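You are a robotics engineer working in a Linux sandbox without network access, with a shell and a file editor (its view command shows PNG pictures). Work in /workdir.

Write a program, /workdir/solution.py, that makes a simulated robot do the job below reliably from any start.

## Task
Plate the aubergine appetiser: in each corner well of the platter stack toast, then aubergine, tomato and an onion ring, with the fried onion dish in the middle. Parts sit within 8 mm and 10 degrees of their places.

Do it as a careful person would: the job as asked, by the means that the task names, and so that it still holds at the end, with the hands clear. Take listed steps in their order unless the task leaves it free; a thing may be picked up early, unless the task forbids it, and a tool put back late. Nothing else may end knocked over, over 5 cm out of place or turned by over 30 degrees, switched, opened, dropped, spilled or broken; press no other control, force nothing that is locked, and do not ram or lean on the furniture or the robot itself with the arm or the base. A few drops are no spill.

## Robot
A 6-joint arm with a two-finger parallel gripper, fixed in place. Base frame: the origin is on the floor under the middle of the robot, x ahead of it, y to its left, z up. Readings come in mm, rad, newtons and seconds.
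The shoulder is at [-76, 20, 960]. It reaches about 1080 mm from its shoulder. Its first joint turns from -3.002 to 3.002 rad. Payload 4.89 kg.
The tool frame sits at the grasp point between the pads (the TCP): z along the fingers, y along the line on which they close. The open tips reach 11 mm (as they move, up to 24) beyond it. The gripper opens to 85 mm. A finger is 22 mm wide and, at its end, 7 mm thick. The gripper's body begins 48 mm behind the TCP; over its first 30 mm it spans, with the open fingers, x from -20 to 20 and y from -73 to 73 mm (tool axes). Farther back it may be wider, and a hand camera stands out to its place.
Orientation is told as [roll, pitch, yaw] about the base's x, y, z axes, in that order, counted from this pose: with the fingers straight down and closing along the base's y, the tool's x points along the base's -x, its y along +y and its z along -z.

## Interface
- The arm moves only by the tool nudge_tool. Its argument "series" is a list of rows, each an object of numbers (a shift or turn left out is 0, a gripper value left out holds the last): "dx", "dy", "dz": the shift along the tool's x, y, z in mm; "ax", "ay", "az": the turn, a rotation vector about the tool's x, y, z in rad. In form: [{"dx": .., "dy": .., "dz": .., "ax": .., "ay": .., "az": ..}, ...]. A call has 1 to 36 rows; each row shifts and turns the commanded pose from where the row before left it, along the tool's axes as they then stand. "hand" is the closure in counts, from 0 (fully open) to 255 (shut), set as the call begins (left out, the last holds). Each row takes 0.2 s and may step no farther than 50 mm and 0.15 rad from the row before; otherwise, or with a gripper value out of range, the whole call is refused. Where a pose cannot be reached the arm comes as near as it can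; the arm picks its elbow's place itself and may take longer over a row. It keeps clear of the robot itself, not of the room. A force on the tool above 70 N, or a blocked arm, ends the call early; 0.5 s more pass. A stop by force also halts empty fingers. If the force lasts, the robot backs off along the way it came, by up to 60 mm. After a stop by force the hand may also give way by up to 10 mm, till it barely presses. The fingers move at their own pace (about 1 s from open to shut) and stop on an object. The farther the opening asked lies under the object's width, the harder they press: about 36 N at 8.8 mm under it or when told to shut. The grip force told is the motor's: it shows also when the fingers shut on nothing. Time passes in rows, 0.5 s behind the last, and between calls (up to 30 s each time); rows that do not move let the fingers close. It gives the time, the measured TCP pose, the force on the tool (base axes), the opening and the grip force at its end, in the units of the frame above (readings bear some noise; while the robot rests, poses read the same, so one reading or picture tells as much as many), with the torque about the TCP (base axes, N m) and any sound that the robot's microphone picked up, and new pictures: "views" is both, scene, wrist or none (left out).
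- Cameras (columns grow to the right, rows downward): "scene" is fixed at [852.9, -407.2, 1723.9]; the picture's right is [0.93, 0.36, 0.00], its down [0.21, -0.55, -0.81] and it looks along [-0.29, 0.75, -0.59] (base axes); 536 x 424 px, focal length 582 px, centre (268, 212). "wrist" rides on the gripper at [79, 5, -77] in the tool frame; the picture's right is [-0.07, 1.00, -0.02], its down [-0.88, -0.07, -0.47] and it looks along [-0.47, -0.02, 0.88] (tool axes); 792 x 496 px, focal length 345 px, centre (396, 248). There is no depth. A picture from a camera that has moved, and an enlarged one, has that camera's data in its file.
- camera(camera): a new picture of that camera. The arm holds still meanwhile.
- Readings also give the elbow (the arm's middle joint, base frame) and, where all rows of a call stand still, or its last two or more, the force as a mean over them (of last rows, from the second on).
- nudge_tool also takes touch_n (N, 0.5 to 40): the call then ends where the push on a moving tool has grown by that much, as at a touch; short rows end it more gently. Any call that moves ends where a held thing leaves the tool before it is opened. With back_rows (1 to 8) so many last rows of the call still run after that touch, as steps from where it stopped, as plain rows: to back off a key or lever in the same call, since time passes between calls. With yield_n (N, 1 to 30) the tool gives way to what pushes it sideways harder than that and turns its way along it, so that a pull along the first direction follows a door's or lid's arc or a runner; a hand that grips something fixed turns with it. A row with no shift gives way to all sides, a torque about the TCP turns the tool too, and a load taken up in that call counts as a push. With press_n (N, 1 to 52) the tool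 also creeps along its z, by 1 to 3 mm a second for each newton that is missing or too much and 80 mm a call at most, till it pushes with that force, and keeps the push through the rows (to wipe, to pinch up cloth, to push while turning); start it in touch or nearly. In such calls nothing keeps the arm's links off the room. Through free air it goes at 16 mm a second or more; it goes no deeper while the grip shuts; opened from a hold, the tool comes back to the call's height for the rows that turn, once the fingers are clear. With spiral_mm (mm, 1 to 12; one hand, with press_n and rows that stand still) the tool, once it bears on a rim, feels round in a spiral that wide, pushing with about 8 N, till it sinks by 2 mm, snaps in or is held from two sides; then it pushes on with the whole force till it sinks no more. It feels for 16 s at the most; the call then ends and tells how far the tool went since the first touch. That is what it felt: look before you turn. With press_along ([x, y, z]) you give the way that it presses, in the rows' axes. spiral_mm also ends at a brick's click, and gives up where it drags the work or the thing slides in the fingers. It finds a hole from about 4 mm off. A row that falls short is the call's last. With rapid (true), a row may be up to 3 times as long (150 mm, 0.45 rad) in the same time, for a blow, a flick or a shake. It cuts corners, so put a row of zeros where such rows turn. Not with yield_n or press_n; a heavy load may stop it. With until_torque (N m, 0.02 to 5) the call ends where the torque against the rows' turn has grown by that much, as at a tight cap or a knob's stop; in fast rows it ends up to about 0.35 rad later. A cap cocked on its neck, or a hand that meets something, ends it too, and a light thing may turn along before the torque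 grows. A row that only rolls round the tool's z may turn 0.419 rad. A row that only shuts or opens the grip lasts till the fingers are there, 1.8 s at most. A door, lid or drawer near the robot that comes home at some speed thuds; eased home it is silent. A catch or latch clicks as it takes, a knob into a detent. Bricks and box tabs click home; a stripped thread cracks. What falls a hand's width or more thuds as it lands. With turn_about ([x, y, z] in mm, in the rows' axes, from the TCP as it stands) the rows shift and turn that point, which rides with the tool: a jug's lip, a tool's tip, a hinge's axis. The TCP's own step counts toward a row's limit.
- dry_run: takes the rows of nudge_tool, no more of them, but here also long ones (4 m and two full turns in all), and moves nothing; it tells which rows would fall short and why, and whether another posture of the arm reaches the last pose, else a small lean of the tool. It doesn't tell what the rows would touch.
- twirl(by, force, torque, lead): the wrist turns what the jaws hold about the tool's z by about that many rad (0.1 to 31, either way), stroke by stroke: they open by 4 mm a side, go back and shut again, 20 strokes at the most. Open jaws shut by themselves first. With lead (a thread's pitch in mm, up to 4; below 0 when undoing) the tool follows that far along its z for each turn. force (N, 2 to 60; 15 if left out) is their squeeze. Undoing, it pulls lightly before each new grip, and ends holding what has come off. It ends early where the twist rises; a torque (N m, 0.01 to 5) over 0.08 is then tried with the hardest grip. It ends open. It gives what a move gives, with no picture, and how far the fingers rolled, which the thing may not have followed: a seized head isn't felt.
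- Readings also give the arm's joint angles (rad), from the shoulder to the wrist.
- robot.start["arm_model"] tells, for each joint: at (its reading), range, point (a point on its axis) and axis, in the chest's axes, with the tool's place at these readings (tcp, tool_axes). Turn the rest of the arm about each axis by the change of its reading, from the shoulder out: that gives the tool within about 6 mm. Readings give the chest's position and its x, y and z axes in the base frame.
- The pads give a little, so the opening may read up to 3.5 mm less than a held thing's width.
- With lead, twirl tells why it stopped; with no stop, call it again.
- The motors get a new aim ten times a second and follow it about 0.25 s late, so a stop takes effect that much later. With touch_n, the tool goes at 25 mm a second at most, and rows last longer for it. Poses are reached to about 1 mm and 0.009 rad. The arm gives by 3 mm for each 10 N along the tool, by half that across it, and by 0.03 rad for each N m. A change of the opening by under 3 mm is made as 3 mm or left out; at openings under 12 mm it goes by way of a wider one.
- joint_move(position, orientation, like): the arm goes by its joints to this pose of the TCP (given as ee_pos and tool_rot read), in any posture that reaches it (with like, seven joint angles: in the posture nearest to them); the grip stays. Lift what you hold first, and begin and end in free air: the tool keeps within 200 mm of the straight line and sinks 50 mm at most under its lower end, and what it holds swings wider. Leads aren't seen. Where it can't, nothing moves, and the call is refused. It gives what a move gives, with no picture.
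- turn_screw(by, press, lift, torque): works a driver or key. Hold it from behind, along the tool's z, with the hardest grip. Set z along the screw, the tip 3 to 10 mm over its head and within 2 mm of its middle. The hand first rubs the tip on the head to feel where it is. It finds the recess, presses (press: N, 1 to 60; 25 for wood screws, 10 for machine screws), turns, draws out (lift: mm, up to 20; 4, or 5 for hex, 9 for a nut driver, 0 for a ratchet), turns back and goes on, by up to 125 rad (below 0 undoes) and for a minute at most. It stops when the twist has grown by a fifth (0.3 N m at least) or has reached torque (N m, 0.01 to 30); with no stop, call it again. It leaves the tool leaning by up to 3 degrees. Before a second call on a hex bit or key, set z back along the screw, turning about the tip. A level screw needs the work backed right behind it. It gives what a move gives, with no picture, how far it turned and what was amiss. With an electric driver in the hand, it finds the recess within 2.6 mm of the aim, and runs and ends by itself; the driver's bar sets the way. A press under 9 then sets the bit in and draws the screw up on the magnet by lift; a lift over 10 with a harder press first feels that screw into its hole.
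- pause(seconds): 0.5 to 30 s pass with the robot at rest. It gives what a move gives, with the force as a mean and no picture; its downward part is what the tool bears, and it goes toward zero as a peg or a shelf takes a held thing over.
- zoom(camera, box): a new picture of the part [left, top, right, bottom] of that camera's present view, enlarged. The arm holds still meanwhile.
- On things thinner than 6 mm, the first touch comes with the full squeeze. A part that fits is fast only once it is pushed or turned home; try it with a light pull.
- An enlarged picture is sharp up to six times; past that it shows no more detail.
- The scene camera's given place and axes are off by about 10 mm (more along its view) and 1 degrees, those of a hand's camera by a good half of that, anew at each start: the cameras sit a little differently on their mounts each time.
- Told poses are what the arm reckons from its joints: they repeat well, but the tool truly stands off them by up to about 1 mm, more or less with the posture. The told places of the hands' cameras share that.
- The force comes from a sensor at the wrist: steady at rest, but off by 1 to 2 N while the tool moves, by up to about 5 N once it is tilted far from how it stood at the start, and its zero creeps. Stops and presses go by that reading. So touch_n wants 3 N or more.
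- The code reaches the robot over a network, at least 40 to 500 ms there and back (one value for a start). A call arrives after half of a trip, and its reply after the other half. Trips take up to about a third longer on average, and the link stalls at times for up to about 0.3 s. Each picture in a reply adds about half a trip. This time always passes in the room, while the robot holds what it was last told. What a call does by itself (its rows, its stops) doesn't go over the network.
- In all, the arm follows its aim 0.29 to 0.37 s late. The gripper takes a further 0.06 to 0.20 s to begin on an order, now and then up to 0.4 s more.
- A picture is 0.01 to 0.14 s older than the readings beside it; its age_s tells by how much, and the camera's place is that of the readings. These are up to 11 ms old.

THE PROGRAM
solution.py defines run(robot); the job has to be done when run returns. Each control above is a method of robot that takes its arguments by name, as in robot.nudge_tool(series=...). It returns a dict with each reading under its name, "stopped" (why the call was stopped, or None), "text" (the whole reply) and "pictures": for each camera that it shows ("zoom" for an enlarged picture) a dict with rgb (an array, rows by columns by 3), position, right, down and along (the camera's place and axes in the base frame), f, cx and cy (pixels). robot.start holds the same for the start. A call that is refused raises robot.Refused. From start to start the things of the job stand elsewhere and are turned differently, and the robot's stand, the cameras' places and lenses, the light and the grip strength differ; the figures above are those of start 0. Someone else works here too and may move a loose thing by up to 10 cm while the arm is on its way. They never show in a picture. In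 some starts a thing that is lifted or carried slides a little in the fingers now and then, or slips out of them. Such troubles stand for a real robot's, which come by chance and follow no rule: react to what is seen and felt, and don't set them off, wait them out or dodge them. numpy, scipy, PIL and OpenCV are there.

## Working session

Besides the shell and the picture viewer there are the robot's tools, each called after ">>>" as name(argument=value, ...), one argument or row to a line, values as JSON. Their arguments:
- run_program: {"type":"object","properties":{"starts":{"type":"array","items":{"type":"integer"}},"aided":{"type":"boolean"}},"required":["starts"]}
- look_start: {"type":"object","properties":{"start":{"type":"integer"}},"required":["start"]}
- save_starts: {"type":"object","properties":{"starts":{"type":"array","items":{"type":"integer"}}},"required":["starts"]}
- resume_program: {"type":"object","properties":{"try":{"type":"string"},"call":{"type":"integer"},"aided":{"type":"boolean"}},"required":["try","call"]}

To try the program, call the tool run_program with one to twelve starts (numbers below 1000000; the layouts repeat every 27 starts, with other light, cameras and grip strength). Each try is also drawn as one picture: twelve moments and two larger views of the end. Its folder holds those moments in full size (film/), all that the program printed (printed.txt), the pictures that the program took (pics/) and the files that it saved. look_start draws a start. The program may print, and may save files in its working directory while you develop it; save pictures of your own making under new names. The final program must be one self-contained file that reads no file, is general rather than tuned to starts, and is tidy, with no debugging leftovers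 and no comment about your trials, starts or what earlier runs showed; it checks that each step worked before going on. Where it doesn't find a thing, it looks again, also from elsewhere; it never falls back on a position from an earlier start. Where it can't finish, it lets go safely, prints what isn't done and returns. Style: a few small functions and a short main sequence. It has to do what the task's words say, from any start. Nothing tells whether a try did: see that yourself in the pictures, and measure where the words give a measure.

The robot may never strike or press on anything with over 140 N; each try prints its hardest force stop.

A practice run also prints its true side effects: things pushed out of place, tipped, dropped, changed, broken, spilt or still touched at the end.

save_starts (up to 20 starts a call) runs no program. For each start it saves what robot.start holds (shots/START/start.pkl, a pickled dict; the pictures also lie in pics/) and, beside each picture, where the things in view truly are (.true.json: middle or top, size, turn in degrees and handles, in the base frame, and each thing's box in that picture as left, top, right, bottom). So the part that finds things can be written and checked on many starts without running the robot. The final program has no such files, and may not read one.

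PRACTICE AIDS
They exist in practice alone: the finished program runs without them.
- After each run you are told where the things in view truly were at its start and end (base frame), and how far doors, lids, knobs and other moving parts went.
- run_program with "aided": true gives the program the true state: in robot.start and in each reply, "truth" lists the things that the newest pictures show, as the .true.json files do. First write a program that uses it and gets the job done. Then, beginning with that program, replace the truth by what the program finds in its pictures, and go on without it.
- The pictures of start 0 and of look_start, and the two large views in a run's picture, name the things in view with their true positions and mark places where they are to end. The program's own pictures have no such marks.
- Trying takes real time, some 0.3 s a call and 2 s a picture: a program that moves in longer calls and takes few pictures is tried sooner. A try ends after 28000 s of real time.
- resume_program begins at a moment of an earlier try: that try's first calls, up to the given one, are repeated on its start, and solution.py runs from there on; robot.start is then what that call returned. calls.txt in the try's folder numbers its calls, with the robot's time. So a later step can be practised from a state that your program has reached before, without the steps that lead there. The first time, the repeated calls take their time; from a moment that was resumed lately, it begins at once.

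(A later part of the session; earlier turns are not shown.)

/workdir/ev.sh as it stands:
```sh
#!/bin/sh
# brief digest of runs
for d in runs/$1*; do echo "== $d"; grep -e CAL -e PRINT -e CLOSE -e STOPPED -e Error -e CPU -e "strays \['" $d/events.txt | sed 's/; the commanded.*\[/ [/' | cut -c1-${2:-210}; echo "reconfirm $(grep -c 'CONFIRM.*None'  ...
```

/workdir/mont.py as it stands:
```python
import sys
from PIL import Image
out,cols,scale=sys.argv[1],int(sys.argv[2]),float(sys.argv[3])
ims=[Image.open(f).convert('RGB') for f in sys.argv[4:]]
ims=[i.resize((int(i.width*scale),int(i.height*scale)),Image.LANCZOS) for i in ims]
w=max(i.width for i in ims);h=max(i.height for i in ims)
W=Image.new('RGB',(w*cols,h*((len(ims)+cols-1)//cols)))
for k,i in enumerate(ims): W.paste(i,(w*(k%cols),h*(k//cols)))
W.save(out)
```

```bash
cd /workdir && ./ev.sh 016; grep -B8 -A10 'finger met' runs/016_start4/events.txt | cut -c1-260; echo; grep -B8 -A10 'slipped' runs/016_start7/events.txt | cut -c1-400
```

```text
== runs/016_start1
[9|p9] CAL [366.3 710.1 877.8] 56.9 1.033 [-1.8  1.   1.9] [ 0.1  0.1 -0.1] 0.17
[417|p160] PRINT The appetiser is plated.
[417|p160] CPU 164
reconfirm 2; surveys 17 
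[417|p160] INSPECT [366.3 710. ] 17 strays [] oni:1.0/-1.2/0/1.00 oni:0.8/-1.0/0/1.00 oni:0.3/-1.4/1/0.98 fri:0.5/0.2/2/0.98 oni:0.7/-1.2/1/0.88
== runs/016_start3
[9|p9] CAL [357.  742.8 882.5] 59.9 1.079 [-2.8  2.2 10.1] [ 0.3 -0.5 -0.3] 0.28
[67|p40] PRINT Trying again: the toast has moved
[105|p58] STOPPED stopped in row 1: the held thing left the tool [0.7, 0.8, 1.7]
[278|p124] STOPPED stopped in row 1: the held thing left the tool [-0.1, -0.5, 0.0]
[435|p168] PRINT The appetiser is plated.
[435|p168] CPU 185
reconfirm 1; surveys 17 
[435|p168] INSPECT [357.2 742.5] 17 strays [] oni:1.6/-0.6/0/0.99 oni:1.0/-0.2/0/0.99 oni:0.4/-0.9/0/0.95 fri:0.7/0.6/2/0.93 oni:1.1/-1.0/2/0.90
== runs/016_start4
[9|p9] CAL [488.6 578.4 871.8] 31.5 0.934 [-1.6  5.5  7.5] [-0.4  0.7  0.5] 0.22
[224|p100] STOPPED stopped in row 8: the force on the tool changed by as much as was asked [-0.8, 0.1, 1.1]
[224|p100] PRINT Trying again: a finger met something beside the tomato
[298|p131] CLOSE [470.4 501.4 899.8] far ['tomat [470.5 500.3 900.9] t15 s0.96'] near ['tomat [470.1 501.7 899.5] t2 s1.00']
[328|p142] CLOSE [470.2 501.3 899.8] far ['tomat [470.2 500.2 900.2] t13 s1.00'] near ['tomat [470.2 501.4 899.7] t1 s1.00']
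[366|p153] CLOSE [470.5 501.5 899.8] far ['tomat [470.2 500.6 900.7] t10 s0.96'] near ['tomat [470.2 501.4 900.1] t2 s0.99']
[459|p179] PRINT The appetiser is plated.
[459|p179] CPU 176
reconfirm 3; surveys 17 
[459|p179] INSPECT [488.8 578.3] 17 strays [] oni:0.2/-0.3/1/0.99 oni:0.4/-0.7/0/0.99 oni:0.6/-0.9/1/0.98 oni:0.3/0.0/1/0.96 fri:0.6/0.7/2/0.91
== runs/016_start5
[9|p9] CAL [624.  516.2 874.1] 27.2 0.972 [-1.   2.6 20.3] [ 0.4 -0.2 -0.5] 0.21
[269|p116] STOPPED stopped in row 1: the held thing left the tool [0.0, -0.7, 0.9]
[440|p162] PRINT The appetiser is plated.
[440|p162] CPU 163
reconfirm 3; surveys 17 
[440|p162] INSPECT [623.9 516.1] 17 strays [] oni:0.8/-0.1/1/0.99 oni:0.8/0.0/2/0.95 fri:0.6/1.2/2/0.95 oni:1.4/-0.6/2/0.92 oni:1.1/-0.5/0/0.92
== runs/016_start6
[9|p9] CAL [562.7 428.5 881.2] 34.6 1.032 [-0.5  0.4 10.7] [-0.2  0.4 -0.1] 0.19
[93|p50] STOPPED stopped in row 1: the held thing left the tool [-0.3, 0.2, 0.2]
[434|p169] PRINT The appetiser is plated.
[434|p169] CPU 171
reconfirm 5; surveys 17 
[434|p169] INSPECT [562.8 428.8] 17 strays [] oni:0.4/0.7/2/1.00 oni:0.6/-0.2/2/0.97 oni:0.8/-0.2/1/0.92 fri:1.3/2.1/1/0.92 oni:0.6/1.1/2/0.85
== runs/016_start7
[9|p9] CAL [683.  508.3 865.3] 33.4 0.999 [ 3.1  2.9 -8.1] [ 0.3  0.4 -0.3] 0.18
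[263|p112] STOPPED stopped in row 12: the held thing left the tool [-0.3, -0.4, -0.5]
[263|p112] PRINT Trying again: stopped in row 12: the held thing left the tool; the commanded pose is now the measured one
[456|p184] PRINT The appetiser is plated.
[456|p184] CPU 216
reconfirm 0; surveys 17 1 
[456|p184] INSPECT [682.9 508.3] 17 strays [] oni:0.6/-1.2/0/1.00 oni:0.6/-0.3/1/1.00 oni:0.8/-0.9/1/1.00 fri:0.9/0.9/3/0.94 oni:0.4/-1.2/1/0.89
[208|p93] CONFIRM False [-1.2  0.1]
[210|p93] FEEL [-0.3  1.1 -0.1] [-0.5, -0.2, 0.6] 2.2
[217|p96] INSPECT [488.7 578.5] 9 strays [] aub:1.1/0.1/1/1.00 aub:1.0/-0.1/1/1.00 aub:0.6/0.8/1/0.95 tom:1.5/-0.9/3/0.94
[220|p99] MEASURE tomat [635.8 401.8 877.5] t16 s0.93 shift [-0.3  0.7  0.5] 2533
[220|p99] GRASP lean 0.0 gap 5.0 post [677.4   0.4  -1.4] bite 7.5 crowd 0.0
[222|p100] ONEVIEW 1.0 [1.  0.2 0.7] [ 0.1 -0.9  0. ] 0.67 F 0.1
[224|p100] STOPPED stopped in row 8: the force on the tool changed by as much as was asked; the commanded pos [-0.8, 0.1, 1.1]
[224|p100] FEEL [ 1.  -0.4  2.6] [-0.8, 0.1, 1.1] 0.0
[224|p100] PRINT Trying again: a finger met something beside the tomato
[230|p103] INSPECT [488.8 578.5] 9 strays [] aub:1.1/0.2/1/1.00 aub:0.9/-0.0/1/0.99 tom:1.4/-0.8/3/0.98 aub:0.6/0.3/1/0.94
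[233|p106] MEASURE tomat [634.3 402.2 876.2] t4 s1.00 shift [-1.5  0.5 -1.3] 2260
[233|p106] GRASP lean 0.0 gap 5.0 post [631.8   0.4  -2.8] bite 7.5 crowd 0.3
[235|p107] ONEVIEW 1.0 [ 0.3 -0.4  0.7] [-2.5 -0.3  0.1] 1.0 F 0.0
[237|p107] FEEL [ 0.4  0.2 -1. ] [0.1, 0.1, 1.1] 0.1
[238|p107] SQUEEZE tomat 42.0 38.8 1.3 [-0.4, -0.3, 1.9]
[243|p108] ONEVIEW 0.3 [ 0.3 -0.1  1.1] [-3.9 -0.9  0.2] 0.69 F 1.2
[243|p108] CONFIRM False [-0.7 -0.2]
[245|p108] FEEL [0.4 0.2 0.6] [-0.3, -0.1, 0.9] 1.4
[253|p112] INSPECT [488.8 578.7] 10 strays [] aub:1.0/0.0/1/0.99 tom:0.5/-0.0/3/0.97 aub:0.7/0.3/1/0.95 tom:1.5/-0.9/3/0.92
```

```bash
cd /workdir && ls runs/016_start7 runs/016_start7/film; cat off.py; df -h . | tail -1; du -sh runs
```

```text
runs/016_start7:
calls.txt
events.txt
film
film.png
log.pkl
pics
printed.txt
solution.py

runs/016_start7/film:
00_0s.png
01_41s.png
02_87s.png
03_140s.png
04_205s.png
05_259s.png
06_365s.png
07_458s.png
08_637s.png
09_897s.png
10_996s.png
11_1158s.png
import sys,glob,json,time,pickle,os
exec(''.join(open('src/'+f).read() for f in ('a_head.py','b_vision.py','c_arm.py','d_job.py')))
np.set_printoptions(precision=1,suppress=True,linewidth=200)
def ps(p): return f"{p.kind.name[:5]} {p.top} t{np.degrees(length(tilt_to(p.normal))):.0f} s{p.support:.2f}"
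def pic(f):
    p={k:np.array(v) if isinstance(v,list) else v for k,v in json.load(open(f[:-3]+'json')).items()}; p['rgb']=cv2.imread(f)[...,::-1].copy(); return p
def draw(views,parts,centre,name='pics/m.png',k=3,size=500):
    out=[]
    for v in views:
        c=v.pixels(centre); M=np.array([[k,0,size/2-k*c[0]],[0,k,size/2-k*c[1]]]); im=cv2.warpAffine(v.picture['rgb'],M,(size,size),flags=cv2.INTER_CUBIC)
        for p in parts:
            for u in v.pixels(p.top+p.kind.far[0]*p.scale*circle(40)@turn(tilt_to(p.normal)).T)@M[:,:2]+M[:,2]:
                cv2.circle(im,tuple(np.clip(u,-999,9999).round().astype(int).tolist()),1,{'toa':(255,255,255),'aub':(255,0,255),'tom':(0,255,0),'oni':(0,0,255),'fri':(0,255,255)}[p.kind.name[:3]],-1)
        out.append(im)
    out=np.hstack(out)
    if name: cv2.imwrite(name,out[...,::-1])
    return out
def cloud(V,c,span,C=None):
    if C is None: C=edge_points(V,c,span)
    im=cv2.resize(np.nan_to_num(V[1].sample(grid(c,span,1.))*110).clip(0,255),(500,500)).astype(np.uint8); col=cv2.applyColorMap(np.arange(256,dtype=np.uint8)[None],cv2.COLORMAP_TURBO)[0][:,::-1]
    for p in C-c: cv2.circle(im,(int(250+p[0]*250/span),int(250+p[1]*250/span)),1,col[int(np.clip((p[2]+22)*2.3,0,255))].tolist(),-1)
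    return im
class Replay:
    class Refused(Exception): pass
    def __init__(s,d):
        s.d=d; s.start,s.L=pickle.load(open(d+'/log.pkl','rb')); s.i=0
        s.F=[None]+[f for f in sorted(glob.glob(d+'/pics/*.png'),key=lambda f:int(os.path.basename(f).split('_')[0])) if not os.path.basename(f).startswith('000')]
        s.call={}; k=0
        for i,(n,a,r) in enumerate(s.L):
            for c in r['pictures']: k+=1; s.call[k]=i; r['pictures'][c]['k']=k
    def reply(s,i):
        r=dict(s.L[i][2]); r['pictures']={c:dict(p,rgb=cv2.imread(s.F[p['k']])[...,::-1].copy()) for c,p in r['pictures'].items()}; return r
    def nudge_tool(s,**k): s.i+=1; return s.reply(s.i-1)
    camera=pause=nudge_tool
class Run(Replay):
    def __init__(s,d):
        d=glob.glob('runs/'+d)[0]; super().__init__(d); s.hand=Hand(s)
        if os.path.exists(d+'/cal.pkl'): s.pl,s.hand.mount,s.hand.white=pickle.load(open(d+'/cal.pkl','rb'))
        else:
            s.pl=calibrate(s.hand); pickle.dump((s.pl,s.hand.mount,s.hand.white),open(d+'/cal.pkl','wb'))
    def view(s,k):
        h=s.hand; h.reading=s.reply(s.call[k]); h.move=lambda *a,**b:None
        return h.look(None,None)
    def views(s,k,n=3): return [s.view(j) for j in range(k-n+1,k+1)]
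    def mont(s,ks,cols=3,scale=.66,name='pics/m.png'): os.system(f"python3 mont.py {name} {cols} {scale} "+' '.join(s.F[k] for k in ks))
/dev/vda        252G  3.3G   78G   5% /
1.9G	runs
```

```bash
cd /workdir && grep -B6 -A22 'row 12: the held' runs/016_start7/events.txt | cut -c1-300; grep SURVEY runs/016_start7/events.txt; grep -h 'SQUEEZE onion' runs/016_*/events.txt | cut -c1-100
```

```text
[251|p108] INSPECT [682.9 508.6] 11 strays [] aub:0.7/-0.4/1/1.00 tom:1.1/0.0/5/1.00 tom:1.0/-0.9/1/0.94 tom:0.8/-0.0/2/0.85
[254|p111] MEASURE tomat [399.2 851.4 869.1] t1 s1.00 shift [-0.3 -0.8  0.1] 261
[254|p111] GRASP lean 0.2 gap 5.0 post [786.6   1.1   2.6] bite 8.0 crowd 0.0
[257|p112] ONEVIEW 1.0 [-0.  -0.2 -0. ] [-0.3  0.4 -0.1] 1.0 F 0.2
[259|p112] FEEL [-0.7 -0.4  0.4] [0.0, 0.5, 0.4] 0.1
[260|p112] SQUEEZE tomat 45.0 41.6 1.7 [0.0, -0.1, 1.3]
[263|p112] STOPPED stopped in row 12: the held thing left the tool; the commanded pose is now the measured on [-0.3, -0.4, -0.5]
[263|p112] PRINT Trying again: stopped in row 12: the held thing left the tool; the commanded pose is now the measured one
[264|p113] ONEVIEW 0.3 [1.8 0.6 0.8] [-1.  -0.5 -0.2] 0.06 F 0.0
[271|p117] INSPECT [683.1 508.5] 11 strays [] aub:0.9/-0.2/1/1.00 tom:1.3/-0.6/1/0.99 tom:1.1/0.2/5/0.98 tom:0.6/0.1/1/0.88
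[277|p123] MEASURE tomat [461.7 798.9 869.7] t2 s1.00 shift [-16.6  25.2 -94.4] 175
[277|p123] GRASP lean 0.1 gap 5.0 post [788.4   1.    2.7] bite 8.0 crowd 0.0
[280|p124] ONEVIEW 1.0 [ 0.1 -0.   0.5] [-1.5  0.4 -0.1] 0.96 F 0.0
[282|p124] FEEL [-0.1 -0.1 -0.1] [0.1, 0.0, 0.7] 0.1
[283|p124] SQUEEZE tomat 45.0 41.6 1.4 [0.0, -0.6, 1.3]
[288|p125] ONEVIEW 0.3 [-0.2 -0.1  1. ] [-3.4  0.4 -0.2] 0.66 F 1.4
[288|p125] CONFIRM False [-0.5  0.3]
[290|p125] FEEL [-0.1 -0.2  0.3] [-0.6, 0.0, -0.2] 0.9
[297|p128] INSPECT [683.  508.5] 12 strays [] tom:1.2/-0.1/5/1.00 tom:0.9/-1.0/0/0.94 tom:1.2/-1.3/3/0.91 tom:0.8/-1.2/2/0.89
[300|p131] MEASURE onion [789.1 420.  868.2] t0 s1.00 shift [ 0.   0.4 -0.3] 1940
[300|p131] GRASP lean 0.0 gap 5.0 post [748.8   0.4  -1.5] bite 7.0 crowd 0.0
[302|p132] ONEVIEW 1.0 [ 0.1 -0.4  0.1] [0.5 0.5 0. ] 1.0 F 0.0
[304|p132] FEEL [0.1 0.  0.4] [0.3, -0.3, 0.8] 0.0
[313|p132] SQUEEZE onion 36.0 34.8 1.0 [0.3, -0.3, 1.0]
[317|p133] ONEVIEW 0.3 [-0.1 -0.3  0.1] [ 0.4 -0.2  0. ] 0.91 F 1.1
[317|p133] CONFIRM False [-0.7 -0.1]
[319|p133] FEEL [ 0.1 -0.1  0.3] [-0.2, 0.0, 0.4] 1.2
[326|p136] INSPECT [682.8 508.5] 13 strays [] oni:0.4/-0.5/1/0.99 tom:1.1/0.1/5/0.96 tom:1.2/-2.1/1/0.93 tom:0.8/0.7/4/0.86
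[329|p139] MEASURE onion [715.4 274.  864.6] t18 s1.00 shift [ 0.3 -0.1 -0.8] 998
[329|p139] GRASP lean 0.0 gap 5.0 post [534.    0.2  -2.5] bite 7.0 crowd 0.5
[20|p20] SURVEY 17 auber [791.  332.4 871.4] t0 s1.00; onion [789.  419.6 868.6] t0 s1.00; onion [783.3 221.7 868.8] t1 s1.00; toast [644.3 656.7 873.3] t1 s1.00; auber [537.1 635.  871.5] t0 s1.00; auber [497.2 688.1 871.6] t0 s1.00; toast [593.2 723.8 873.4] t1 s1.00; toast [561.3 814.5 873.4] t1 s1.00; auber [407.1 742.8 868.1] t13 s1.00; tomat [399.5 852.2 869. ] t2 s1.00; onion [834.  215.5 868.8] t1 s0.99; toast [493.2 905.5 873.2] t1 s0.99; tomat [688.6 347.6 869.5] t5 s0.98; tomat [878.1 140.3 869.7] t2 s0.97; onion [715.1 274.1 865.4] t18 s0.97; tomat [883.  266.6 869.5] t2 s0.96; auber [858.2  83.6 892.1] t4 s0.84
[435|p176] SURVEY 1 fried [858.9  83.3 891.5] t3 s0.86
[294|p122] SQUEEZE onion 37.2 35.5 1.2 [1.1, 0.3, -1.7]
[321|p130] SQUEEZE onion 37.2 36.6 1.1 [1.1, 0.2, -1.8]
[348|p138] SQUEEZE onion 37.2 36.3 1.1 [1.1, -0.1, -1.2]
[379|p146] SQUEEZE onion 37.2 35.9 1.2 [2.2, -0.5, -1.2]
[310|p132] SQUEEZE onion 38.8 37.4 1.2 [-0.3, 0.1, 0.8]
[347|p140] SQUEEZE onion 38.8 37.1 0.9 [0.0, -0.2, 0.3]
[372|p148] SQUEEZE onion 38.8 38.2 1.1 [-0.1, -0.4, 0.3]
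[401|p156] SQUEEZE onion 38.8 37.4 1.0 [0.5, -0.1, 1.1]
[312|p135] SQUEEZE onion 33.6 32.9 1.1 [-0.8, 0.5, 1.3]
[350|p146] SQUEEZE onion 33.6 31.5 1.0 [-0.7, 0.0, 1.9]
[386|p157] SQUEEZE onion 33.6 31.9 0.8 [-0.2, 0.4, 0.9]
[421|p165] SQUEEZE onion 33.6 31.5 1.3 [-1.2, 0.2, 0.8]
[303|p124] SQUEEZE onion 35.0 33.3 1.0 [0.4, -0.1, 0.9]
[334|p132] SQUEEZE onion 35.0 33.3 0.7 [0.6, 0.2, 1.0]
[369|p140] SQUEEZE onion 35.0 32.7 0.9 [0.5, -0.3, 0.9]
[402|p148] SQUEEZE onion 35.0 33.3 1.4 [0.1, -0.4, 1.2]
[313|p130] SQUEEZE onion 37.2 34.6 0.9 [0.4, -1.4, 0.0]
[350|p139] SQUEEZE onion 37.2 35.0 0.9 [0.0, 0.3, 0.5]
[373|p147] SQUEEZE onion 37.2 36.9 0.7 [-0.5, -0.3, 0.5]
[400|p157] SQUEEZE onion 37.2 36.9 1.2 [-0.1, -0.2, 0.5]
[313|p132] SQUEEZE onion 36.0 34.8 1.0 [0.3, -0.3, 1.0]
[336|p140] SQUEEZE onion 36.0 35.6 1.1 [-0.7, -0.6, -0.6]
[371|p148] SQUEEZE onion 36.0 34.0 1.5 [-0.2, -0.2, 0.5]
[406|p156] SQUEEZE onion 36.0 33.6 1.2 [-0.2, 0.4, 0.7]
```

View /workdir/runs/016_start7/film.png

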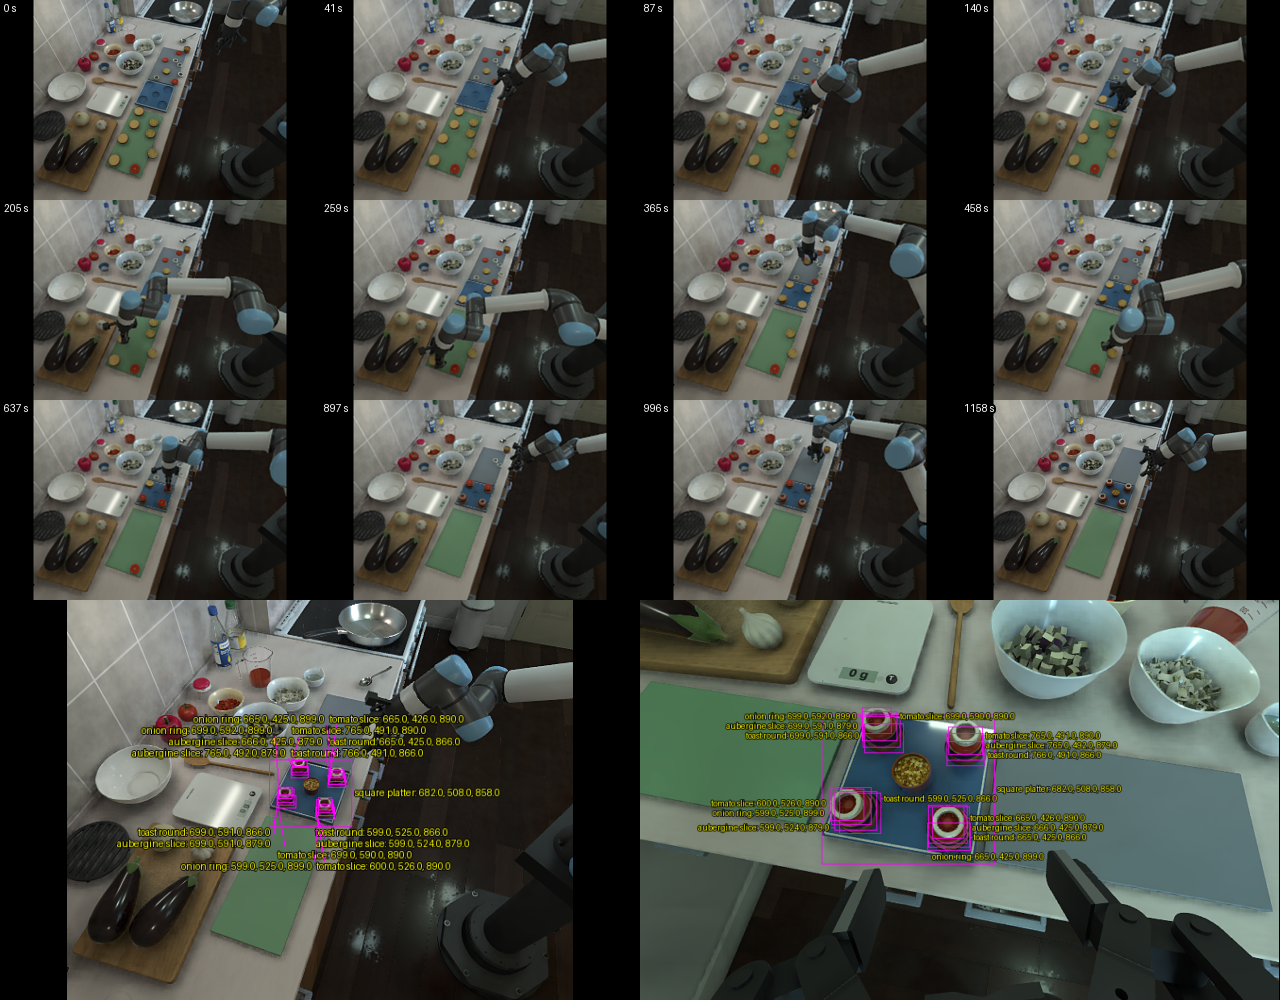

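>>> run_program(
  starts=[8,9,10,11,12,13,14,15,16,17,18,19],
)

```text
start 8: the program ran to its end; ended at 1199 s after 463 calls; force stops 0; side effects: none; picture: runs/017_start8/film.png
truly, at the start (base frame, mm): square platter middle [447.0, 605.0, 863.0], turned -53.0 degrees; toast round middle [719.0, 412.0, 871.0], turned 13.0 degrees; toast round middle [282.0, 924.0, 871.0], turned -168.0 degrees; toast round middle [313.0, 841.0, 871.0], turned -3.0 degrees; toast round middle [314.0, 736.0, 871.0], turned 61.0 degrees; aubergine slice middle [655.0, 458.0, 870.0], turned -151.0 degrees; aubergine slice middle [595.0, 514.0, 870.0], turned 112.0 degrees; aubergine slice middle [387.0, 807.0, 870.0], turned -93.0 degrees; tomato slice middle [760.0, 346.0, 869.0], turned -87.0 degrees; tomato slice middle [216.0, 964.0, 869.0], turned -62.0 degrees; tomato slice middle [235.0, 870.0, 869.0], turned -128.0 degrees; tomato slice middle [270.0, 800.0, 869.0], turned -141.0 degrees; onion ring middle [521.0, 424.0, 861.0], turned -61.0 degrees; onion ring middle [572.0, 328.0, 861.0], turned 116.0 degrees; onion ring middle [646.0, 386.0, 869.0], turned 177.0 degrees; onion ring middle [608.0, 280.0, 861.0], turned 169.0 degrees
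truly, at the end (base frame, mm): square platter middle [447.0, 605.0, 863.0], turned -53.0 degrees; toast round middle [435.0, 527.0, 870.0], turned 37.0 degrees; toast round middle [525.0, 593.0, 870.0], turned -88.0 degrees; toast round middle [368.0, 616.0, 870.0], turned -3.0 degrees; toast round middle [458.0, 683.0, 870.0], turned -59.0 degrees; aubergine slice middle [527.0, 594.0, 883.0], turned -11.0 degrees; aubergine slice middle [435.0, 527.0, 882.0], turned -128.0 degrees; aubergine slice middle [458.0, 683.0, 882.0], turned 123.0 degrees; aubergine slice middle [368.0, 616.0, 882.0], turned -82.0 degrees; tomato slice middle [435.0, 526.0, 893.0], turned -75.0 degrees; tomato slice middle [525.0, 593.0, 893.0], turned -52.0 degrees; tomato slice middle [368.0, 616.0, 893.0], turned -145.0 degrees; tomato slice middle [458.0, 682.0, 893.0], turned -129.0 degrees; onion ring middle [458.0, 683.0, 901.0], turned -77.0 degrees; onion ring middle [572.0, 328.0, 861.0], turned 116.0 degrees; onion ring middle [369.0, 615.0, 901.0], turned -171.0 degrees
Trying again: stopped in row 11: the held thing left the tool; the commanded pose is now the measured one
Not finished: no further onion ring was found. Not in place: onion ring, fried onion dish.

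start 9: the program ran to its end; ended at 1084 s after 380 calls; force stops 0; side effects: none; picture: runs/017_start9/film.png
truly, at the start (base frame, mm): square platter middle [590.0, 485.0, 869.0], turned -58.0 degrees; toast round middle [821.0, 115.0, 877.0], turned -72.0 degrees; toast round middle [774.0, 318.0, 877.0], turned -7.0 degrees; toast round middle [710.0, 272.0, 877.0], turned 79.0 degrees; toast round middle [723.0, 414.0, 877.0], turned -5.0 degrees; aubergine slice middle [427.0, 604.0, 876.0], turned -78.0 degrees; aubergine slice middle [333.0, 687.0, 868.0], turned 120.0 degrees; aubergine slice middle [373.0, 635.0, 868.0], turned -47.0 degrees; aubergine slice middle [653.0, 340.0, 876.0], turned -20.0 degrees; tomato slice middle [480.0, 569.0, 875.0], turned 0.0 degrees; tomato slice middle [734.0, 183.0, 875.0], turned 68.0 degrees; tomato slice middle [405.0, 694.0, 875.0], turned 153.0 degrees; tomato slice middle [332.0, 786.0, 875.0], turned -37.0 degrees; onion ring middle [457.0, 699.0, 875.0], turned -94.0 degrees; onion ring middle [537.0, 652.0, 875.0], turned 18.0 degrees; onion ring middle [645.0, 241.0, 867.0], turned 30.0 degrees
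truly, at the end (base frame, mm): square platter middle [590.0, 485.0, 869.0], turned -58.0 degrees; toast round middle [670.0, 466.0, 877.0], turned -49.0 degrees; toast round middle [569.0, 408.0, 877.0], turned 4.0 degrees; toast round middle [510.0, 505.0, 877.0], turned 170.0 degrees; toast round middle [609.0, 564.0, 877.0], turned 41.0 degrees; aubergine slice middle [511.0, 504.0, 889.0], turned -66.0 degrees; aubergine slice middle [668.0, 466.0, 889.0], turned 119.0 degrees; aubergine slice middle [571.0, 407.0, 889.0], turned -36.0 degrees; aubergine slice middle [609.0, 565.0, 889.0], turned -9.0 degrees; tomato slice middle [609.0, 565.0, 900.0], turned 11.0 degrees; tomato slice middle [571.0, 407.0, 900.0], turned 78.0 degrees; tomato slice middle [511.0, 504.0, 900.0], turned 154.0 degrees; tomato slice middle [669.0, 467.0, 900.0], turned -25.0 degrees; onion ring middle [511.0, 504.0, 909.0], turned -84.0 degrees; onion ring middle [609.0, 565.0, 909.0], turned 29.0 degrees; onion ring middle [645.0, 241.0, 867.0], turned 30.0 degrees
Trying again: a finger met something beside the aubergine
Not finished: no further onion ring was found. Not in place: onion ring, onion ring, fried onion dish.

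start 10: the program ran to its end; ended at 811 s after 317 calls; force stops 0; side effects: none; picture: runs/017_start10/film.png
truly, at the start (base frame, mm): square platter middle [539.0, 537.0, 860.0], turned -47.0 degrees; toast round middle [318.0, 905.0, 867.0], turned -77.0 degrees; toast round middle [348.0, 837.0, 867.0], turned 171.0 degrees; toast round middle [421.0, 758.0, 867.0], turned -45.0 degrees; toast round middle [453.0, 697.0, 867.0], turned -68.0 degrees; aubergine slice middle [214.0, 823.0, 859.0], turned -141.0 degrees; aubergine slice middle [281.0, 757.0, 863.0], turned -160.0 degrees; aubergine slice middle [342.0, 732.0, 866.0], turned 24.0 degrees; aubergine slice middle [389.0, 669.0, 866.0], turned 168.0 degrees; tomato slice middle [563.0, 356.0, 858.0], turned 26.0 degrees; tomato slice middle [720.0, 403.0, 865.0], turned -30.0 degrees; tomato slice middle [777.0, 323.0, 865.0], turned 93.0 degrees; tomato slice middle [809.0, 238.0, 865.0], turned -117.0 degrees; onion ring middle [601.0, 306.0, 857.0], turned 111.0 degrees; onion ring middle [734.0, 350.0, 865.0], turned -40.0 degrees; onion ring middle [630.0, 400.0, 865.0], turned 18.0 degrees
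truly, at the end (base frame, mm): square platter middle [539.0, 537.0, 860.0], turned -47.0 degrees; toast round middle [537.0, 457.0, 867.0], turned -65.0 degrees; toast round middle [618.0, 534.0, 867.0], turned -177.0 degrees; toast round middle [457.0, 540.0, 867.0], turned -108.0 degrees; toast round middle [541.0, 618.0, 867.0], turned -45.0 degrees; aubergine slice middle [619.0, 534.0, 879.0], turned -140.0 degrees; aubergine slice middle [536.0, 457.0, 879.0], turned -160.0 degrees; aubergine slice middle [458.0, 539.0, 879.0], turned 35.0 degrees; aubergine slice middle [540.0, 617.0, 879.0], turned 179.0 degrees; tomato slice middle [542.0, 617.0, 890.0], turned 25.0 degrees; tomato slice middle [720.0, 403.0, 865.0], turned -30.0 degrees; tomato slice middle [777.0, 323.0, 865.0], turned 93.0 degrees; tomato slice middle [809.0, 238.0, 865.0], turned -117.0 degrees; onion ring middle [601.0, 306.0, 857.0], turned 111.0 degrees; onion ring middle [734.0, 350.0, 865.0], turned -40.0 degrees; onion ring middle [630.0, 400.0, 865.0], turned 18.0 degrees
Trying again: the toast has moved
Trying again: stopped in row 5: the held thing left the tool; the commanded pose is now the measured one
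Trying again: stopped in row 1: the held thing left the tool; the commanded pose is now the measured one
Not finished: the platter is lost from sight. Not in place: tomato, tomato, tomato, onion ring, onion ring, onion ring, onion ring, fried onion dish.

start 11: the program ran to its end; ended at 1078 s after 462 calls; force stops 0; side effects: none; picture: runs/017_start11/film.png
truly, at the start (base frame, mm): square platter middle [445.0, 604.0, 863.0], turned -40.0 degrees; toast round middle [136.0, 746.0, 870.0], turned 83.0 degrees; toast round middle [226.0, 828.0, 870.0], turned -20.0 degrees; toast round middle [291.0, 760.0, 870.0], turned 96.0 degrees; toast round middle [358.0, 729.0, 870.0], turned 93.0 degrees; aubergine slice middle [779.0, 352.0, 869.0], turned 174.0 degrees; aubergine slice middle [60.0, 778.0, 869.0], turned -126.0 degrees; aubergine slice middle [130.0, 868.0, 869.0], turned 17.0 degrees; aubergine slice middle [299.0, 646.0, 869.0], turned 47.0 degrees; tomato slice middle [592.0, 559.0, 868.0], turned 117.0 degrees; tomato slice middle [636.0, 508.0, 868.0], turned -148.0 degrees; tomato slice middle [711.0, 435.0, 868.0], turned 61.0 degrees; tomato slice middle [241.0, 705.0, 868.0], turned 160.0 degrees; onion ring middle [641.0, 354.0, 868.0], turned 179.0 degrees; onion ring middle [590.0, 447.0, 868.0], turned -104.0 degrees; onion ring middle [610.0, 400.0, 868.0], turned -172.0 degrees
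truly, at the end (base frame, mm): square platter middle [445.0, 604.0, 863.0], turned -40.0 degrees; toast round middle [527.0, 610.0, 870.0], turned 55.0 degrees; toast round middle [451.0, 523.0, 870.0], turned 4.0 degrees; toast round middle [362.0, 598.0, 870.0], turned 79.0 degrees; toast round middle [437.0, 685.0, 870.0], turned 128.0 degrees; aubergine slice middle [451.0, 523.0, 883.0], turned -174.0 degrees; aubergine slice middle [526.0, 611.0, 883.0], turned -126.0 degrees; aubergine slice middle [363.0, 597.0, 883.0], turned 16.0 degrees; aubergine slice middle [438.0, 686.0, 883.0], turned 58.0 degrees; tomato slice middle [437.0, 686.0, 893.0], turned 129.0 degrees; tomato slice middle [363.0, 597.0, 893.0], turned -136.0 degrees; tomato slice middle [526.0, 610.0, 893.0], turned 85.0 degrees; tomato slice middle [451.0, 523.0, 893.0], turned 173.0 degrees; onion ring middle [526.0, 610.0, 902.0], turned -158.0 degrees; onion ring middle [363.0, 597.0, 902.0], turned -93.0 degrees; onion ring middle [452.0, 522.0, 902.0], turned -159.0 degrees
Trying again: the toast has moved
Trying again: a finger met something beside the tomato
The appetiser is plated.

start 12: the program ran to its end; ended at 683 s after 277 calls; force stops 0; side effects: none; picture: runs/017_start12/film.png
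truly, at the start (base frame, mm): square platter middle [607.0, 426.0, 864.0], turned -50.0 degrees; toast round middle [853.0, 103.0, 872.0], turned 41.0 degrees; toast round middle [481.0, 700.0, 872.0], turned 105.0 degrees; toast round middle [497.0, 634.0, 872.0], turned 133.0 degrees; toast round middle [541.0, 578.0, 872.0], turned 174.0 degrees; aubergine slice middle [322.0, 722.0, 871.0], turned 164.0 degrees; aubergine slice middle [400.0, 784.0, 871.0], turned 177.0 degrees; aubergine slice middle [419.0, 606.0, 871.0], turned 33.0 degrees; aubergine slice middle [486.0, 523.0, 871.0], turned -138.0 degrees; tomato slice middle [718.0, 300.0, 870.0], turned 99.0 degrees; tomato slice middle [746.0, 254.0, 870.0], turned -177.0 degrees; tomato slice middle [716.0, 117.0, 870.0], turned 163.0 degrees; tomato slice middle [380.0, 652.0, 870.0], turned -178.0 degrees; onion ring middle [812.0, 221.0, 870.0], turned -4.0 degrees; onion ring middle [690.0, 233.0, 870.0], turned 8.0 degrees; onion ring middle [713.0, 162.0, 870.0], turned -75.0 degrees
truly, at the end (base frame, mm): square platter middle [607.0, 426.0, 864.0], turned -50.0 degrees; toast round middle [685.0, 420.0, 872.0], turned 64.0 degrees; toast round middle [598.0, 347.0, 872.0], turned 105.0 degrees; toast round middle [528.0, 432.0, 872.0], turned -131.0 degrees; toast round middle [613.0, 505.0, 872.0], turned -173.0 degrees; aubergine slice middle [599.0, 346.0, 884.0], turned 165.0 degrees; aubergine slice middle [686.0, 419.0, 884.0], turned -172.0 degrees; aubergine slice middle [527.0, 432.0, 884.0], turned 90.0 degrees; aubergine slice middle [613.0, 505.0, 884.0], turned -127.0 degrees; tomato slice middle [614.0, 505.0, 894.0], turned 112.0 degrees; tomato slice middle [746.0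, 254.0, 870.0], turned -177.0 degrees; tomato slice middle [716.0, 117.0, 870.0], turned 163.0 degrees; tomato slice middle [380.0, 652.0, 870.0], turned -178.0 degrees; onion ring middle [812.0, 221.0, 870.0], turned -4.0 degrees; onion ring middle [690.0, 233.0, 870.0], turned 8.0 degrees; onion ring middle [713.0, 162.0, 870.0], turned -75.0 degrees
Not finished: the platter is lost from sight. Not in place: tomato, tomato, tomato, onion ring, onion ring, onion ring, onion ring, fried onion dish.

start 13: the program ran to its end; ended at 1041 s after 439 calls; force stops 0; side effects: none; picture: runs/017_start13/film.png
truly, at the start (base frame, mm): square platter middle [496.0, 679.0, 876.0], turned -38.0 degrees; toast round middle [180.0, 951.0, 885.0], turned -57.0 degrees; toast round middle [241.0, 911.0, 885.0], turned -51.0 degrees; toast round middle [262.0, 762.0, 885.0], turned -45.0 degrees; toast round middle [100.0, 856.0, 885.0], turned -60.0 degrees; aubergine slice middle [805.0, 520.0, 884.0], turned -69.0 degrees; aubergine slice middle [646.0, 456.0, 884.0], turned -102.0 degrees; aubergine slice middle [234.0, 831.0, 884.0], turned -164.0 degrees; aubergine slice middle [307.0, 688.0, 881.0], turned 44.0 degrees; tomato slice middle [729.0, 455.0, 883.0], turned 132.0 degrees; tomato slice middle [398.0, 804.0, 883.0], turned -12.0 degrees; tomato slice middle [865.0, 424.0, 883.0], turned 125.0 degrees; tomato slice middle [683.0, 554.0, 883.0], turned 117.0 degrees; onion ring middle [602.0, 596.0, 882.0], turned -94.0 degrees; onion ring middle [620.0, 504.0, 882.0], turned 81.0 degrees; onion ring middle [195.0, 794.0, 882.0], turned -100.0 degrees
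truly, at the end (base frame, mm): square platter middle [496.0, 679.0, 876.0], turned -38.0 degrees; toast round middle [506.0, 592.0, 884.0], turned -45.0 degrees; toast round middle [408.0, 669.0, 884.0], turned 7.0 degrees; toast round middle [485.0, 767.0, 884.0], turned 1.0 degrees; toast round middle [583.0, 690.0, 884.0], turned 78.0 degrees; aubergine slice middle [583.0, 690.0, 898.0], turned -45.0 degrees; aubergine slice middle [409.0, 669.0, 898.0], turned -118.0 degrees; aubergine slice middle [506.0, 593.0, 898.0], turned -163.0 degrees; aubergine slice middle [485.0, 766.0, 898.0], turned 44.0 degrees; tomato slice middle [506.0, 592.0, 909.0], turned 143.0 degrees; tomato slice middle [485.0, 767.0, 909.0], turned 0.0 degrees; tomato slice middle [583.0, 689.0, 909.0], turned 138.0 degrees; tomato slice middle [409.0, 669.0, 909.0], turned 100.0 degrees; onion ring middle [486.0, 766.0, 919.0], turned -82.0 degrees; onion ring middle [410.0, 669.0, 919.0], turned 93.0 degrees; onion ring middle [583.0, 690.0, 919.0], turned -100.0 degrees
The appetiser is plated.

start 14: the program ran to its end; ended at 1166 s after 420 calls; force stops 0; side effects: none; picture: runs/017_start14/film.png
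truly, at the start (base frame, mm): square platter middle [501.0, 596.0, 859.0], turned -50.0 degrees; toast round middle [239.0, 954.0, 867.0], turned -50.0 degrees; toast round middle [281.0, 876.0, 867.0], turned -100.0 degrees; toast round middle [378.0, 812.0, 867.0], turned 64.0 degrees; toast round middle [420.0, 756.0, 867.0], turned 177.0 degrees; aubergine slice middle [182.0, 858.0, 866.0], turned -143.0 degrees; aubergine slice middle [219.0, 806.0, 866.0], turned -103.0 degrees; aubergine slice middle [718.0, 263.0, 866.0], turned 19.0 degrees; aubergine slice middle [307.0, 679.0, 866.0], turned 169.0 degrees; tomato slice middle [641.0, 516.0, 865.0], turned 24.0 degrees; tomato slice middle [678.0, 468.0, 865.0], turned -136.0 degrees; tomato slice middle [741.0, 409.0, 865.0], turned -57.0 degrees; tomato slice middle [286.0, 759.0, 865.0], turned 97.0 degrees; onion ring middle [585.0, 452.0, 864.0], turned 140.0 degrees; onion ring middle [569.0, 403.0, 864.0], turned 130.0 degrees; onion ring middle [613.0, 346.0, 864.0], turned -19.0 degrees
truly, at the end (base frame, mm): square platter middle [501.0, 596.0, 859.0], turned -50.0 degrees; toast round middle [588.0, 589.0, 867.0], turned 8.0 degrees; toast round middle [493.0, 509.0, 867.0], turned -77.0 degrees; toast round middle [413.0, 604.0, 867.0], turned -10.0 degrees; toast round middle [509.0, 683.0, 867.0], turned -68.0 degrees; aubergine slice middle [589.0, 589.0, 881.0], turned -143.0 degrees; aubergine slice middle [414.0, 603.0, 881.0], turned -91.0 degrees; aubergine slice middle [493.0, 509.0, 881.0], turned 30.0 degrees; aubergine slice middle [509.0, 683.0, 881.0], turned 180.0 degrees; tomato slice middle [509.0, 684.0, 892.0], turned 48.0 degrees; tomato slice middle [414.0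, 604.0, 892.0], turned -136.0 degrees; tomato slice middle [587.0, 588.0, 892.0], turned -46.0 degrees; tomato slice middle [493.0, 509.0, 892.0], turned 108.0 degrees; onion ring middle [508.0, 683.0, 902.0], turned 152.0 degrees; onion ring middle [414.0, 604.0, 902.0], turned 130.0 degrees; onion ring middle [587.0, 588.0, 902.0], turned -19.0 degrees
The appetiser is plated.

start 15: the program ran to its end; ended at 972 s after 415 calls; force stops 0; side effects: none; picture: runs/017_start15/film.png
truly, at the start (base frame, mm): square platter middle [706.0, 479.0, 870.0], turned -72.0 degrees; toast round middle [521.0, 833.0, 878.0], turned -66.0 degrees; toast round middle [593.0, 767.0, 878.0], turned -45.0 degrees; toast round middle [605.0, 699.0, 878.0], turned 62.0 degrees; toast round middle [857.0, 311.0, 878.0], turned -109.0 degrees; aubergine slice middle [797.0, 202.0, 877.0], turned 49.0 degrees; aubergine slice middle [466.0, 742.0, 877.0], turned -121.0 degrees; aubergine slice middle [853.0, 380.0, 877.0], turned -126.0 degrees; aubergine slice middle [521.0, 656.0, 877.0], turned 164.0 degrees; tomato slice middle [639.0, 645.0, 876.0], turned 91.0 degrees; tomato slice middle [578.0, 584.0, 876.0], turned -131.0 degrees; tomato slice middle [896.0, 227.0, 876.0], turned 33.0 degrees; tomato slice middle [836.0, 140.0, 876.0], turned 43.0 degrees; onion ring middle [422.0, 797.0, 875.0], turned -164.0 degrees; onion ring middle [791.0, 254.0, 875.0], turned 41.0 degrees; onion ring middle [715.0, 326.0, 872.0], turned -122.0 degrees
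truly, at the end (base frame, mm): square platter middle [706.0, 479.0, 870.0], turned -72.0 degrees; toast round middle [778.0, 442.0, 877.0], turned -43.0 degrees; toast round middle [670.0, 407.0, 877.0], turned -33.0 degrees; toast round middle [635.0, 515.0, 877.0], turned 97.0 degrees; toast round middle [742.0, 550.0, 877.0], turned -52.0 degrees; aubergine slice middle [670.0, 408.0, 889.0], turned 72.0 degrees; aubergine slice middle [778.0, 443.0, 889.0], turned -121.0 degrees; aubergine slice middle [743.0, 550.0, 889.0], turned -116.0 degrees; aubergine slice middle [635.0, 515.0, 889.0], turned 175.0 degrees; tomato slice middle [634.0, 515.0, 900.0], turned 103.0 degrees; tomato slice middle [742.0, 550.0, 900.0], turned -120.0 degrees; tomato slice middle [671.0, 407.0, 900.0], turned 32.0 degrees; tomato slice middle [778.0, 443.0, 900.0], turned 15.0 degrees; onion ring middle [669.0, 407.0, 909.0], turned -164.0 degrees; onion ring middle [635.0, 515.0, 909.0], turned 42.0 degrees; onion ring middle [743.0, 550.0, 909.0], turned -150.0 degrees
The appetiser is plated.

start 16: the program ran to its end; ended at 1073 s after 429 calls; force stops 0; side effects: none; picture: runs/017_start16/film.png
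truly, at the start (base frame, mm): square platter middle [455.0, 584.0, 872.0], turned -53.0 degrees; toast round middle [219.0, 960.0, 879.0], turned -141.0 degrees; toast round middle [307.0, 828.0, 879.0], turned -34.0 degrees; toast round middle [316.0, 748.0, 879.0], turned -71.0 degrees; toast round middle [311.0, 677.0, 879.0], turned 58.0 degrees; aubergine slice middle [162.0, 771.0, 875.0], turned -146.0 degrees; aubergine slice middle [655.0, 206.0, 878.0], turned 38.0 degrees; aubergine slice middle [219.0, 840.0, 878.0], turned 32.0 degrees; aubergine slice middle [385.0, 728.0, 878.0], turned 160.0 degrees; tomato slice middle [595.0, 483.0, 877.0], turned -60.0 degrees; tomato slice middle [653.0, 405.0, 877.0], turned 68.0 degrees; tomato slice middle [692.0, 353.0, 877.0], turned -34.0 degrees; tomato slice middle [251.0, 706.0, 877.0], turned -175.0 degrees; onion ring middle [491.0, 423.0, 877.0], turned -3.0 degrees; onion ring middle [590.0, 371.0, 877.0], turned -83.0 degrees; onion ring middle [509.0, 341.0, 873.0], turned 106.0 degrees
truly, at the end (base frame, mm): square platter middle [455.0, 584.0, 872.0], turned -53.0 degrees; toast round middle [544.0, 571.0, 880.0], turned -129.0 degrees; toast round middle [442.0, 495.0, 880.0], turned -34.0 degrees; toast round middle [366.0, 596.0, 880.0], turned -60.0 degrees; toast round middle [467.0, 673.0, 880.0], turned -4.0 degrees; aubergine slice middle [442.0, 495.0, 894.0], turned -146.0 degrees; aubergine slice middle [542.0, 571.0, 894.0], turned 61.0 degrees; aubergine slice middle [365.0, 597.0, 894.0], turned 44.0 degrees; aubergine slice middle [467.0, 673.0, 894.0], turned 172.0 degrees; tomato slice middle [466.0, 671.0, 905.0], turned -59.0 degrees; tomato slice middle [441.0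, 495.0, 905.0], turned 80.0 degrees; tomato slice middle [543.0, 572.0, 905.0], turned -12.0 degrees; tomato slice middle [366.0, 596.0, 905.0], turned -163.0 degrees; onion ring middle [467.0, 672.0, 915.0], turned 9.0 degrees; onion ring middle [443.0, 495.0, 915.0], turned -72.0 degrees; onion ring middle [366.0, 596.0, 915.0], turned 107.0 degrees
The appetiser is plated.

start 17: the program ran to its end; ended at 1070 s after 439 calls; force stops 0; side effects: none; picture: runs/017_start17/film.png
truly, at the start (base frame, mm): square platter middle [542.0, 535.0, 874.0], turned -44.0 degrees; toast round middle [860.0, 210.0, 882.0], turned 34.0 degrees; toast round middle [483.0, 724.0, 882.0], turned 52.0 degrees; toast round middle [407.0, 772.0, 882.0], turned -131.0 degrees; toast round middle [211.0, 814.0, 882.0], turned -164.0 degrees; aubergine slice middle [788.0, 326.0, 881.0], turned 51.0 degrees; aubergine slice middle [270.0, 713.0, 881.0], turned 178.0 degrees; aubergine slice middle [326.0, 634.0, 878.0], turned -84.0 degrees; aubergine slice middle [714.0, 358.0, 881.0], turned -77.0 degrees; tomato slice middle [262.0, 873.0, 880.0], turned -162.0 degrees; tomato slice middle [710.0, 445.0, 880.0], turned -44.0 degrees; tomato slice middle [392.0, 625.0, 880.0], turned 149.0 degrees; tomato slice middle [334.0, 824.0, 880.0], turned -162.0 degrees; onion ring middle [602.0, 381.0, 880.0], turned 123.0 degrees; onion ring middle [724.0, 305.0, 880.0], turned -67.0 degrees; onion ring middle [647.0, 408.0, 880.0], turned 70.0 degrees
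truly, at the end (base frame, mm): square platter middle [542.0, 535.0, 874.0], turned -44.0 degrees; toast round middle [623.0, 536.0, 881.0], turned 68.0 degrees; toast round middle [541.0, 616.0, 881.0], turned 50.0 degrees; toast round middle [462.0, 534.0, 881.0], turned -119.0 degrees; toast round middle [543.0, 456.0, 881.0], turned -164.0 degrees; aubergine slice middle [544.0, 455.0, 894.0], turned 62.0 degrees; aubergine slice middle [623.0, 536.0, 894.0], turned 177.0 degrees; aubergine slice middle [541.0, 616.0, 894.0], turned -73.0 degrees; aubergine slice middle [462.0, 534.0, 894.0], turned -65.0 degrees; tomato slice middle [622.0, 537.0, 904.0], turned -104.0 degrees; tomato slice middle [462.0, 536.0, 904.0], turned -43.0 degrees; tomato slice middle [541.0, 616.0, 904.0], turned 172.0 degrees; tomato slice middle [543.0, 455.0, 904.0], turned -150.0 degrees; onion ring middle [462.0, 534.0, 913.0], turned 169.0 degrees; onion ring middle [623.0, 537.0, 913.0], turned -56.0 degrees; onion ring middle [541.0, 615.0, 913.0], turned 82.0 degrees
Trying again: stopped in row 5: the held thing left the tool; the commanded pose is now the measured one
The appetiser is plated.

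start 18: the program ran to its end; ended at 688 s after 271 calls; force stops 0; side effects: none; picture: runs/017_start18/film.png
truly, at the start (base frame, mm): square platter middle [586.0, 503.0, 861.0], turned -53.0 degrees; toast round middle [316.0, 874.0, 870.0], turned -172.0 degrees; toast round middle [409.0, 799.0, 870.0], turned 11.0 degrees; toast round middle [467.0, 738.0, 870.0], turned 89.0 degrees; toast round middle [351.0, 737.0, 870.0], turned -140.0 degrees; aubergine slice middle [249.0, 767.0, 869.0], turned -126.0 degrees; aubergine slice middle [353.0, 661.0, 869.0], turned -54.0 degrees; aubergine slice middle [531.0, 709.0, 869.0], turned 153.0 degrees; aubergine slice middle [752.0, 195.0, 869.0], turned -87.0 degrees; tomato slice middle [753.0, 431.0, 868.0], turned -44.0 degrees; tomato slice middle [877.0, 224.0, 868.0], turned -71.0 degrees; tomato slice middle [817.0, 275.0, 868.0], turned 103.0 degrees; tomato slice middle [426.0, 614.0, 868.0], turned -61.0 degrees; onion ring middle [627.0, 340.0, 867.0], turned 161.0 degrees; onion ring middle [691.0, 340.0, 867.0], turned 145.0 degrees; onion ring middle [714.0, 233.0, 867.0], turned -142.0 degrees
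truly, at the end (base frame, mm): square platter middle [586.0, 503.0, 861.0], turned -53.0 degrees; toast round middle [667.0, 492.0, 869.0], turned -149.0 degrees; toast round middle [574.0, 422.0, 869.0], turned 11.0 degrees; toast round middle [597.0, 585.0, 869.0], turned 90.0 degrees; toast round middle [503.0, 515.0, 869.0], turned 157.0 degrees; aubergine slice middle [667.0, 491.0, 882.0], turned -91.0 degrees; aubergine slice middle [503.0, 514.0, 882.0], turned -43.0 degrees; aubergine slice middle [597.0, 585.0, 882.0], turned 164.0 degrees; aubergine slice middle [575.0, 422.0, 882.0], turned -75.0 degrees; tomato slice middle [596.0, 584.0, 892.0], turned -45.0 degrees; tomato slice middle [877.0, 224.0, 868.0], turned -71.0 degrees; tomato slice middle [817.0, 275.0, 868.0], turned 103.0 degrees; tomato slice middle [426.0, 614.0, 868.0], turned -61.0 degrees; onion ring middle [627.0, 340.0, 867.0], turned 161.0 degrees; onion ring middle [691.0, 340.0, 867.0], turned 145.0 degrees; onion ring middle [714.0, 233.0, 867.0], turned -142.0 degrees
Trying again: the tomato has moved
Not finished: the platter is lost from sight. Not in place: tomato, tomato, tomato, onion ring, onion ring, onion ring, onion ring, fried onion dish.

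start 19: the program ran to its end; ended at 1056 s after 455 calls; force stops 0; side effects: none; picture: runs/017_start19/film.png
truly, at the start (base frame, mm): square platter middle [592.0, 481.0, 872.0], turned -55.0 degrees; toast round middle [359.0, 845.0, 879.0], turned 158.0 degrees; toast round middle [366.0, 715.0, 879.0], turned 8.0 degrees; toast round middle [401.0, 649.0, 879.0], turned -127.0 degrees; toast round middle [480.0, 693.0, 879.0], turned 163.0 degrees; aubergine slice middle [861.0, 202.0, 878.0], turned 14.0 degrees; aubergine slice middle [318.0, 666.0, 874.0], turned -24.0 degrees; aubergine slice middle [542.0, 628.0, 878.0], turned 144.0 degrees; aubergine slice middle [467.0, 580.0, 878.0], turned -174.0 degrees; tomato slice middle [723.0, 295.0, 877.0], turned -23.0 degrees; tomato slice middle [850.0, 136.0, 877.0], turned -26.0 degrees; tomato slice middle [809.0, 258.0, 877.0], turned -161.0 degrees; tomato slice middle [293.0, 786.0, 877.0], turned -33.0 degrees; onion ring middle [651.0, 366.0, 877.0], turned 30.0 degrees; onion ring middle [670.0, 237.0, 877.0], turned 178.0 degrees; onion ring middle [685.0, 197.0, 877.0], turned 98.0 degrees
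truly, at the end (base frame, mm): square platter middle [592.0, 481.0, 872.0], turned -55.0 degrees; toast round middle [679.0, 466.0, 880.0], turned -179.0 degrees; toast round middle [576.0, 394.0, 880.0], turned 8.0 degrees; toast round middle [505.0, 497.0, 880.0], turned 136.0 degrees; toast round middle [608.0, 570.0, 880.0], turned 32.0 degrees; aubergine slice middle [680.0, 466.0, 893.0], turned 25.0 degrees; aubergine slice middle [576.0, 395.0, 893.0], turned -25.0 degrees; aubergine slice middle [607.0, 570.0, 893.0], turned 155.0 degrees; aubergine slice middle [505.0, 497.0, 893.0], turned -163.0 degrees; tomato slice middle [608.0, 569.0, 905.0], turned -39.0 degrees; tomato slice middle [680.0, 467.0, 905.0], turned 31.0 degrees; tomato slice middle [505.0, 498.0, 905.0], turned -126.0 degrees; tomato slice middle [576.0, 395.0, 905.0], turned -30.0 degrees; onion ring middle [608.0, 570.0, 915.0], turned 42.0 degrees; onion ring middle [504.0, 497.0, 915.0], turned -170.0 degrees; onion ring middle [577.0, 394.0, 915.0], turned 97.0 degrees
The appetiser is plated.
```

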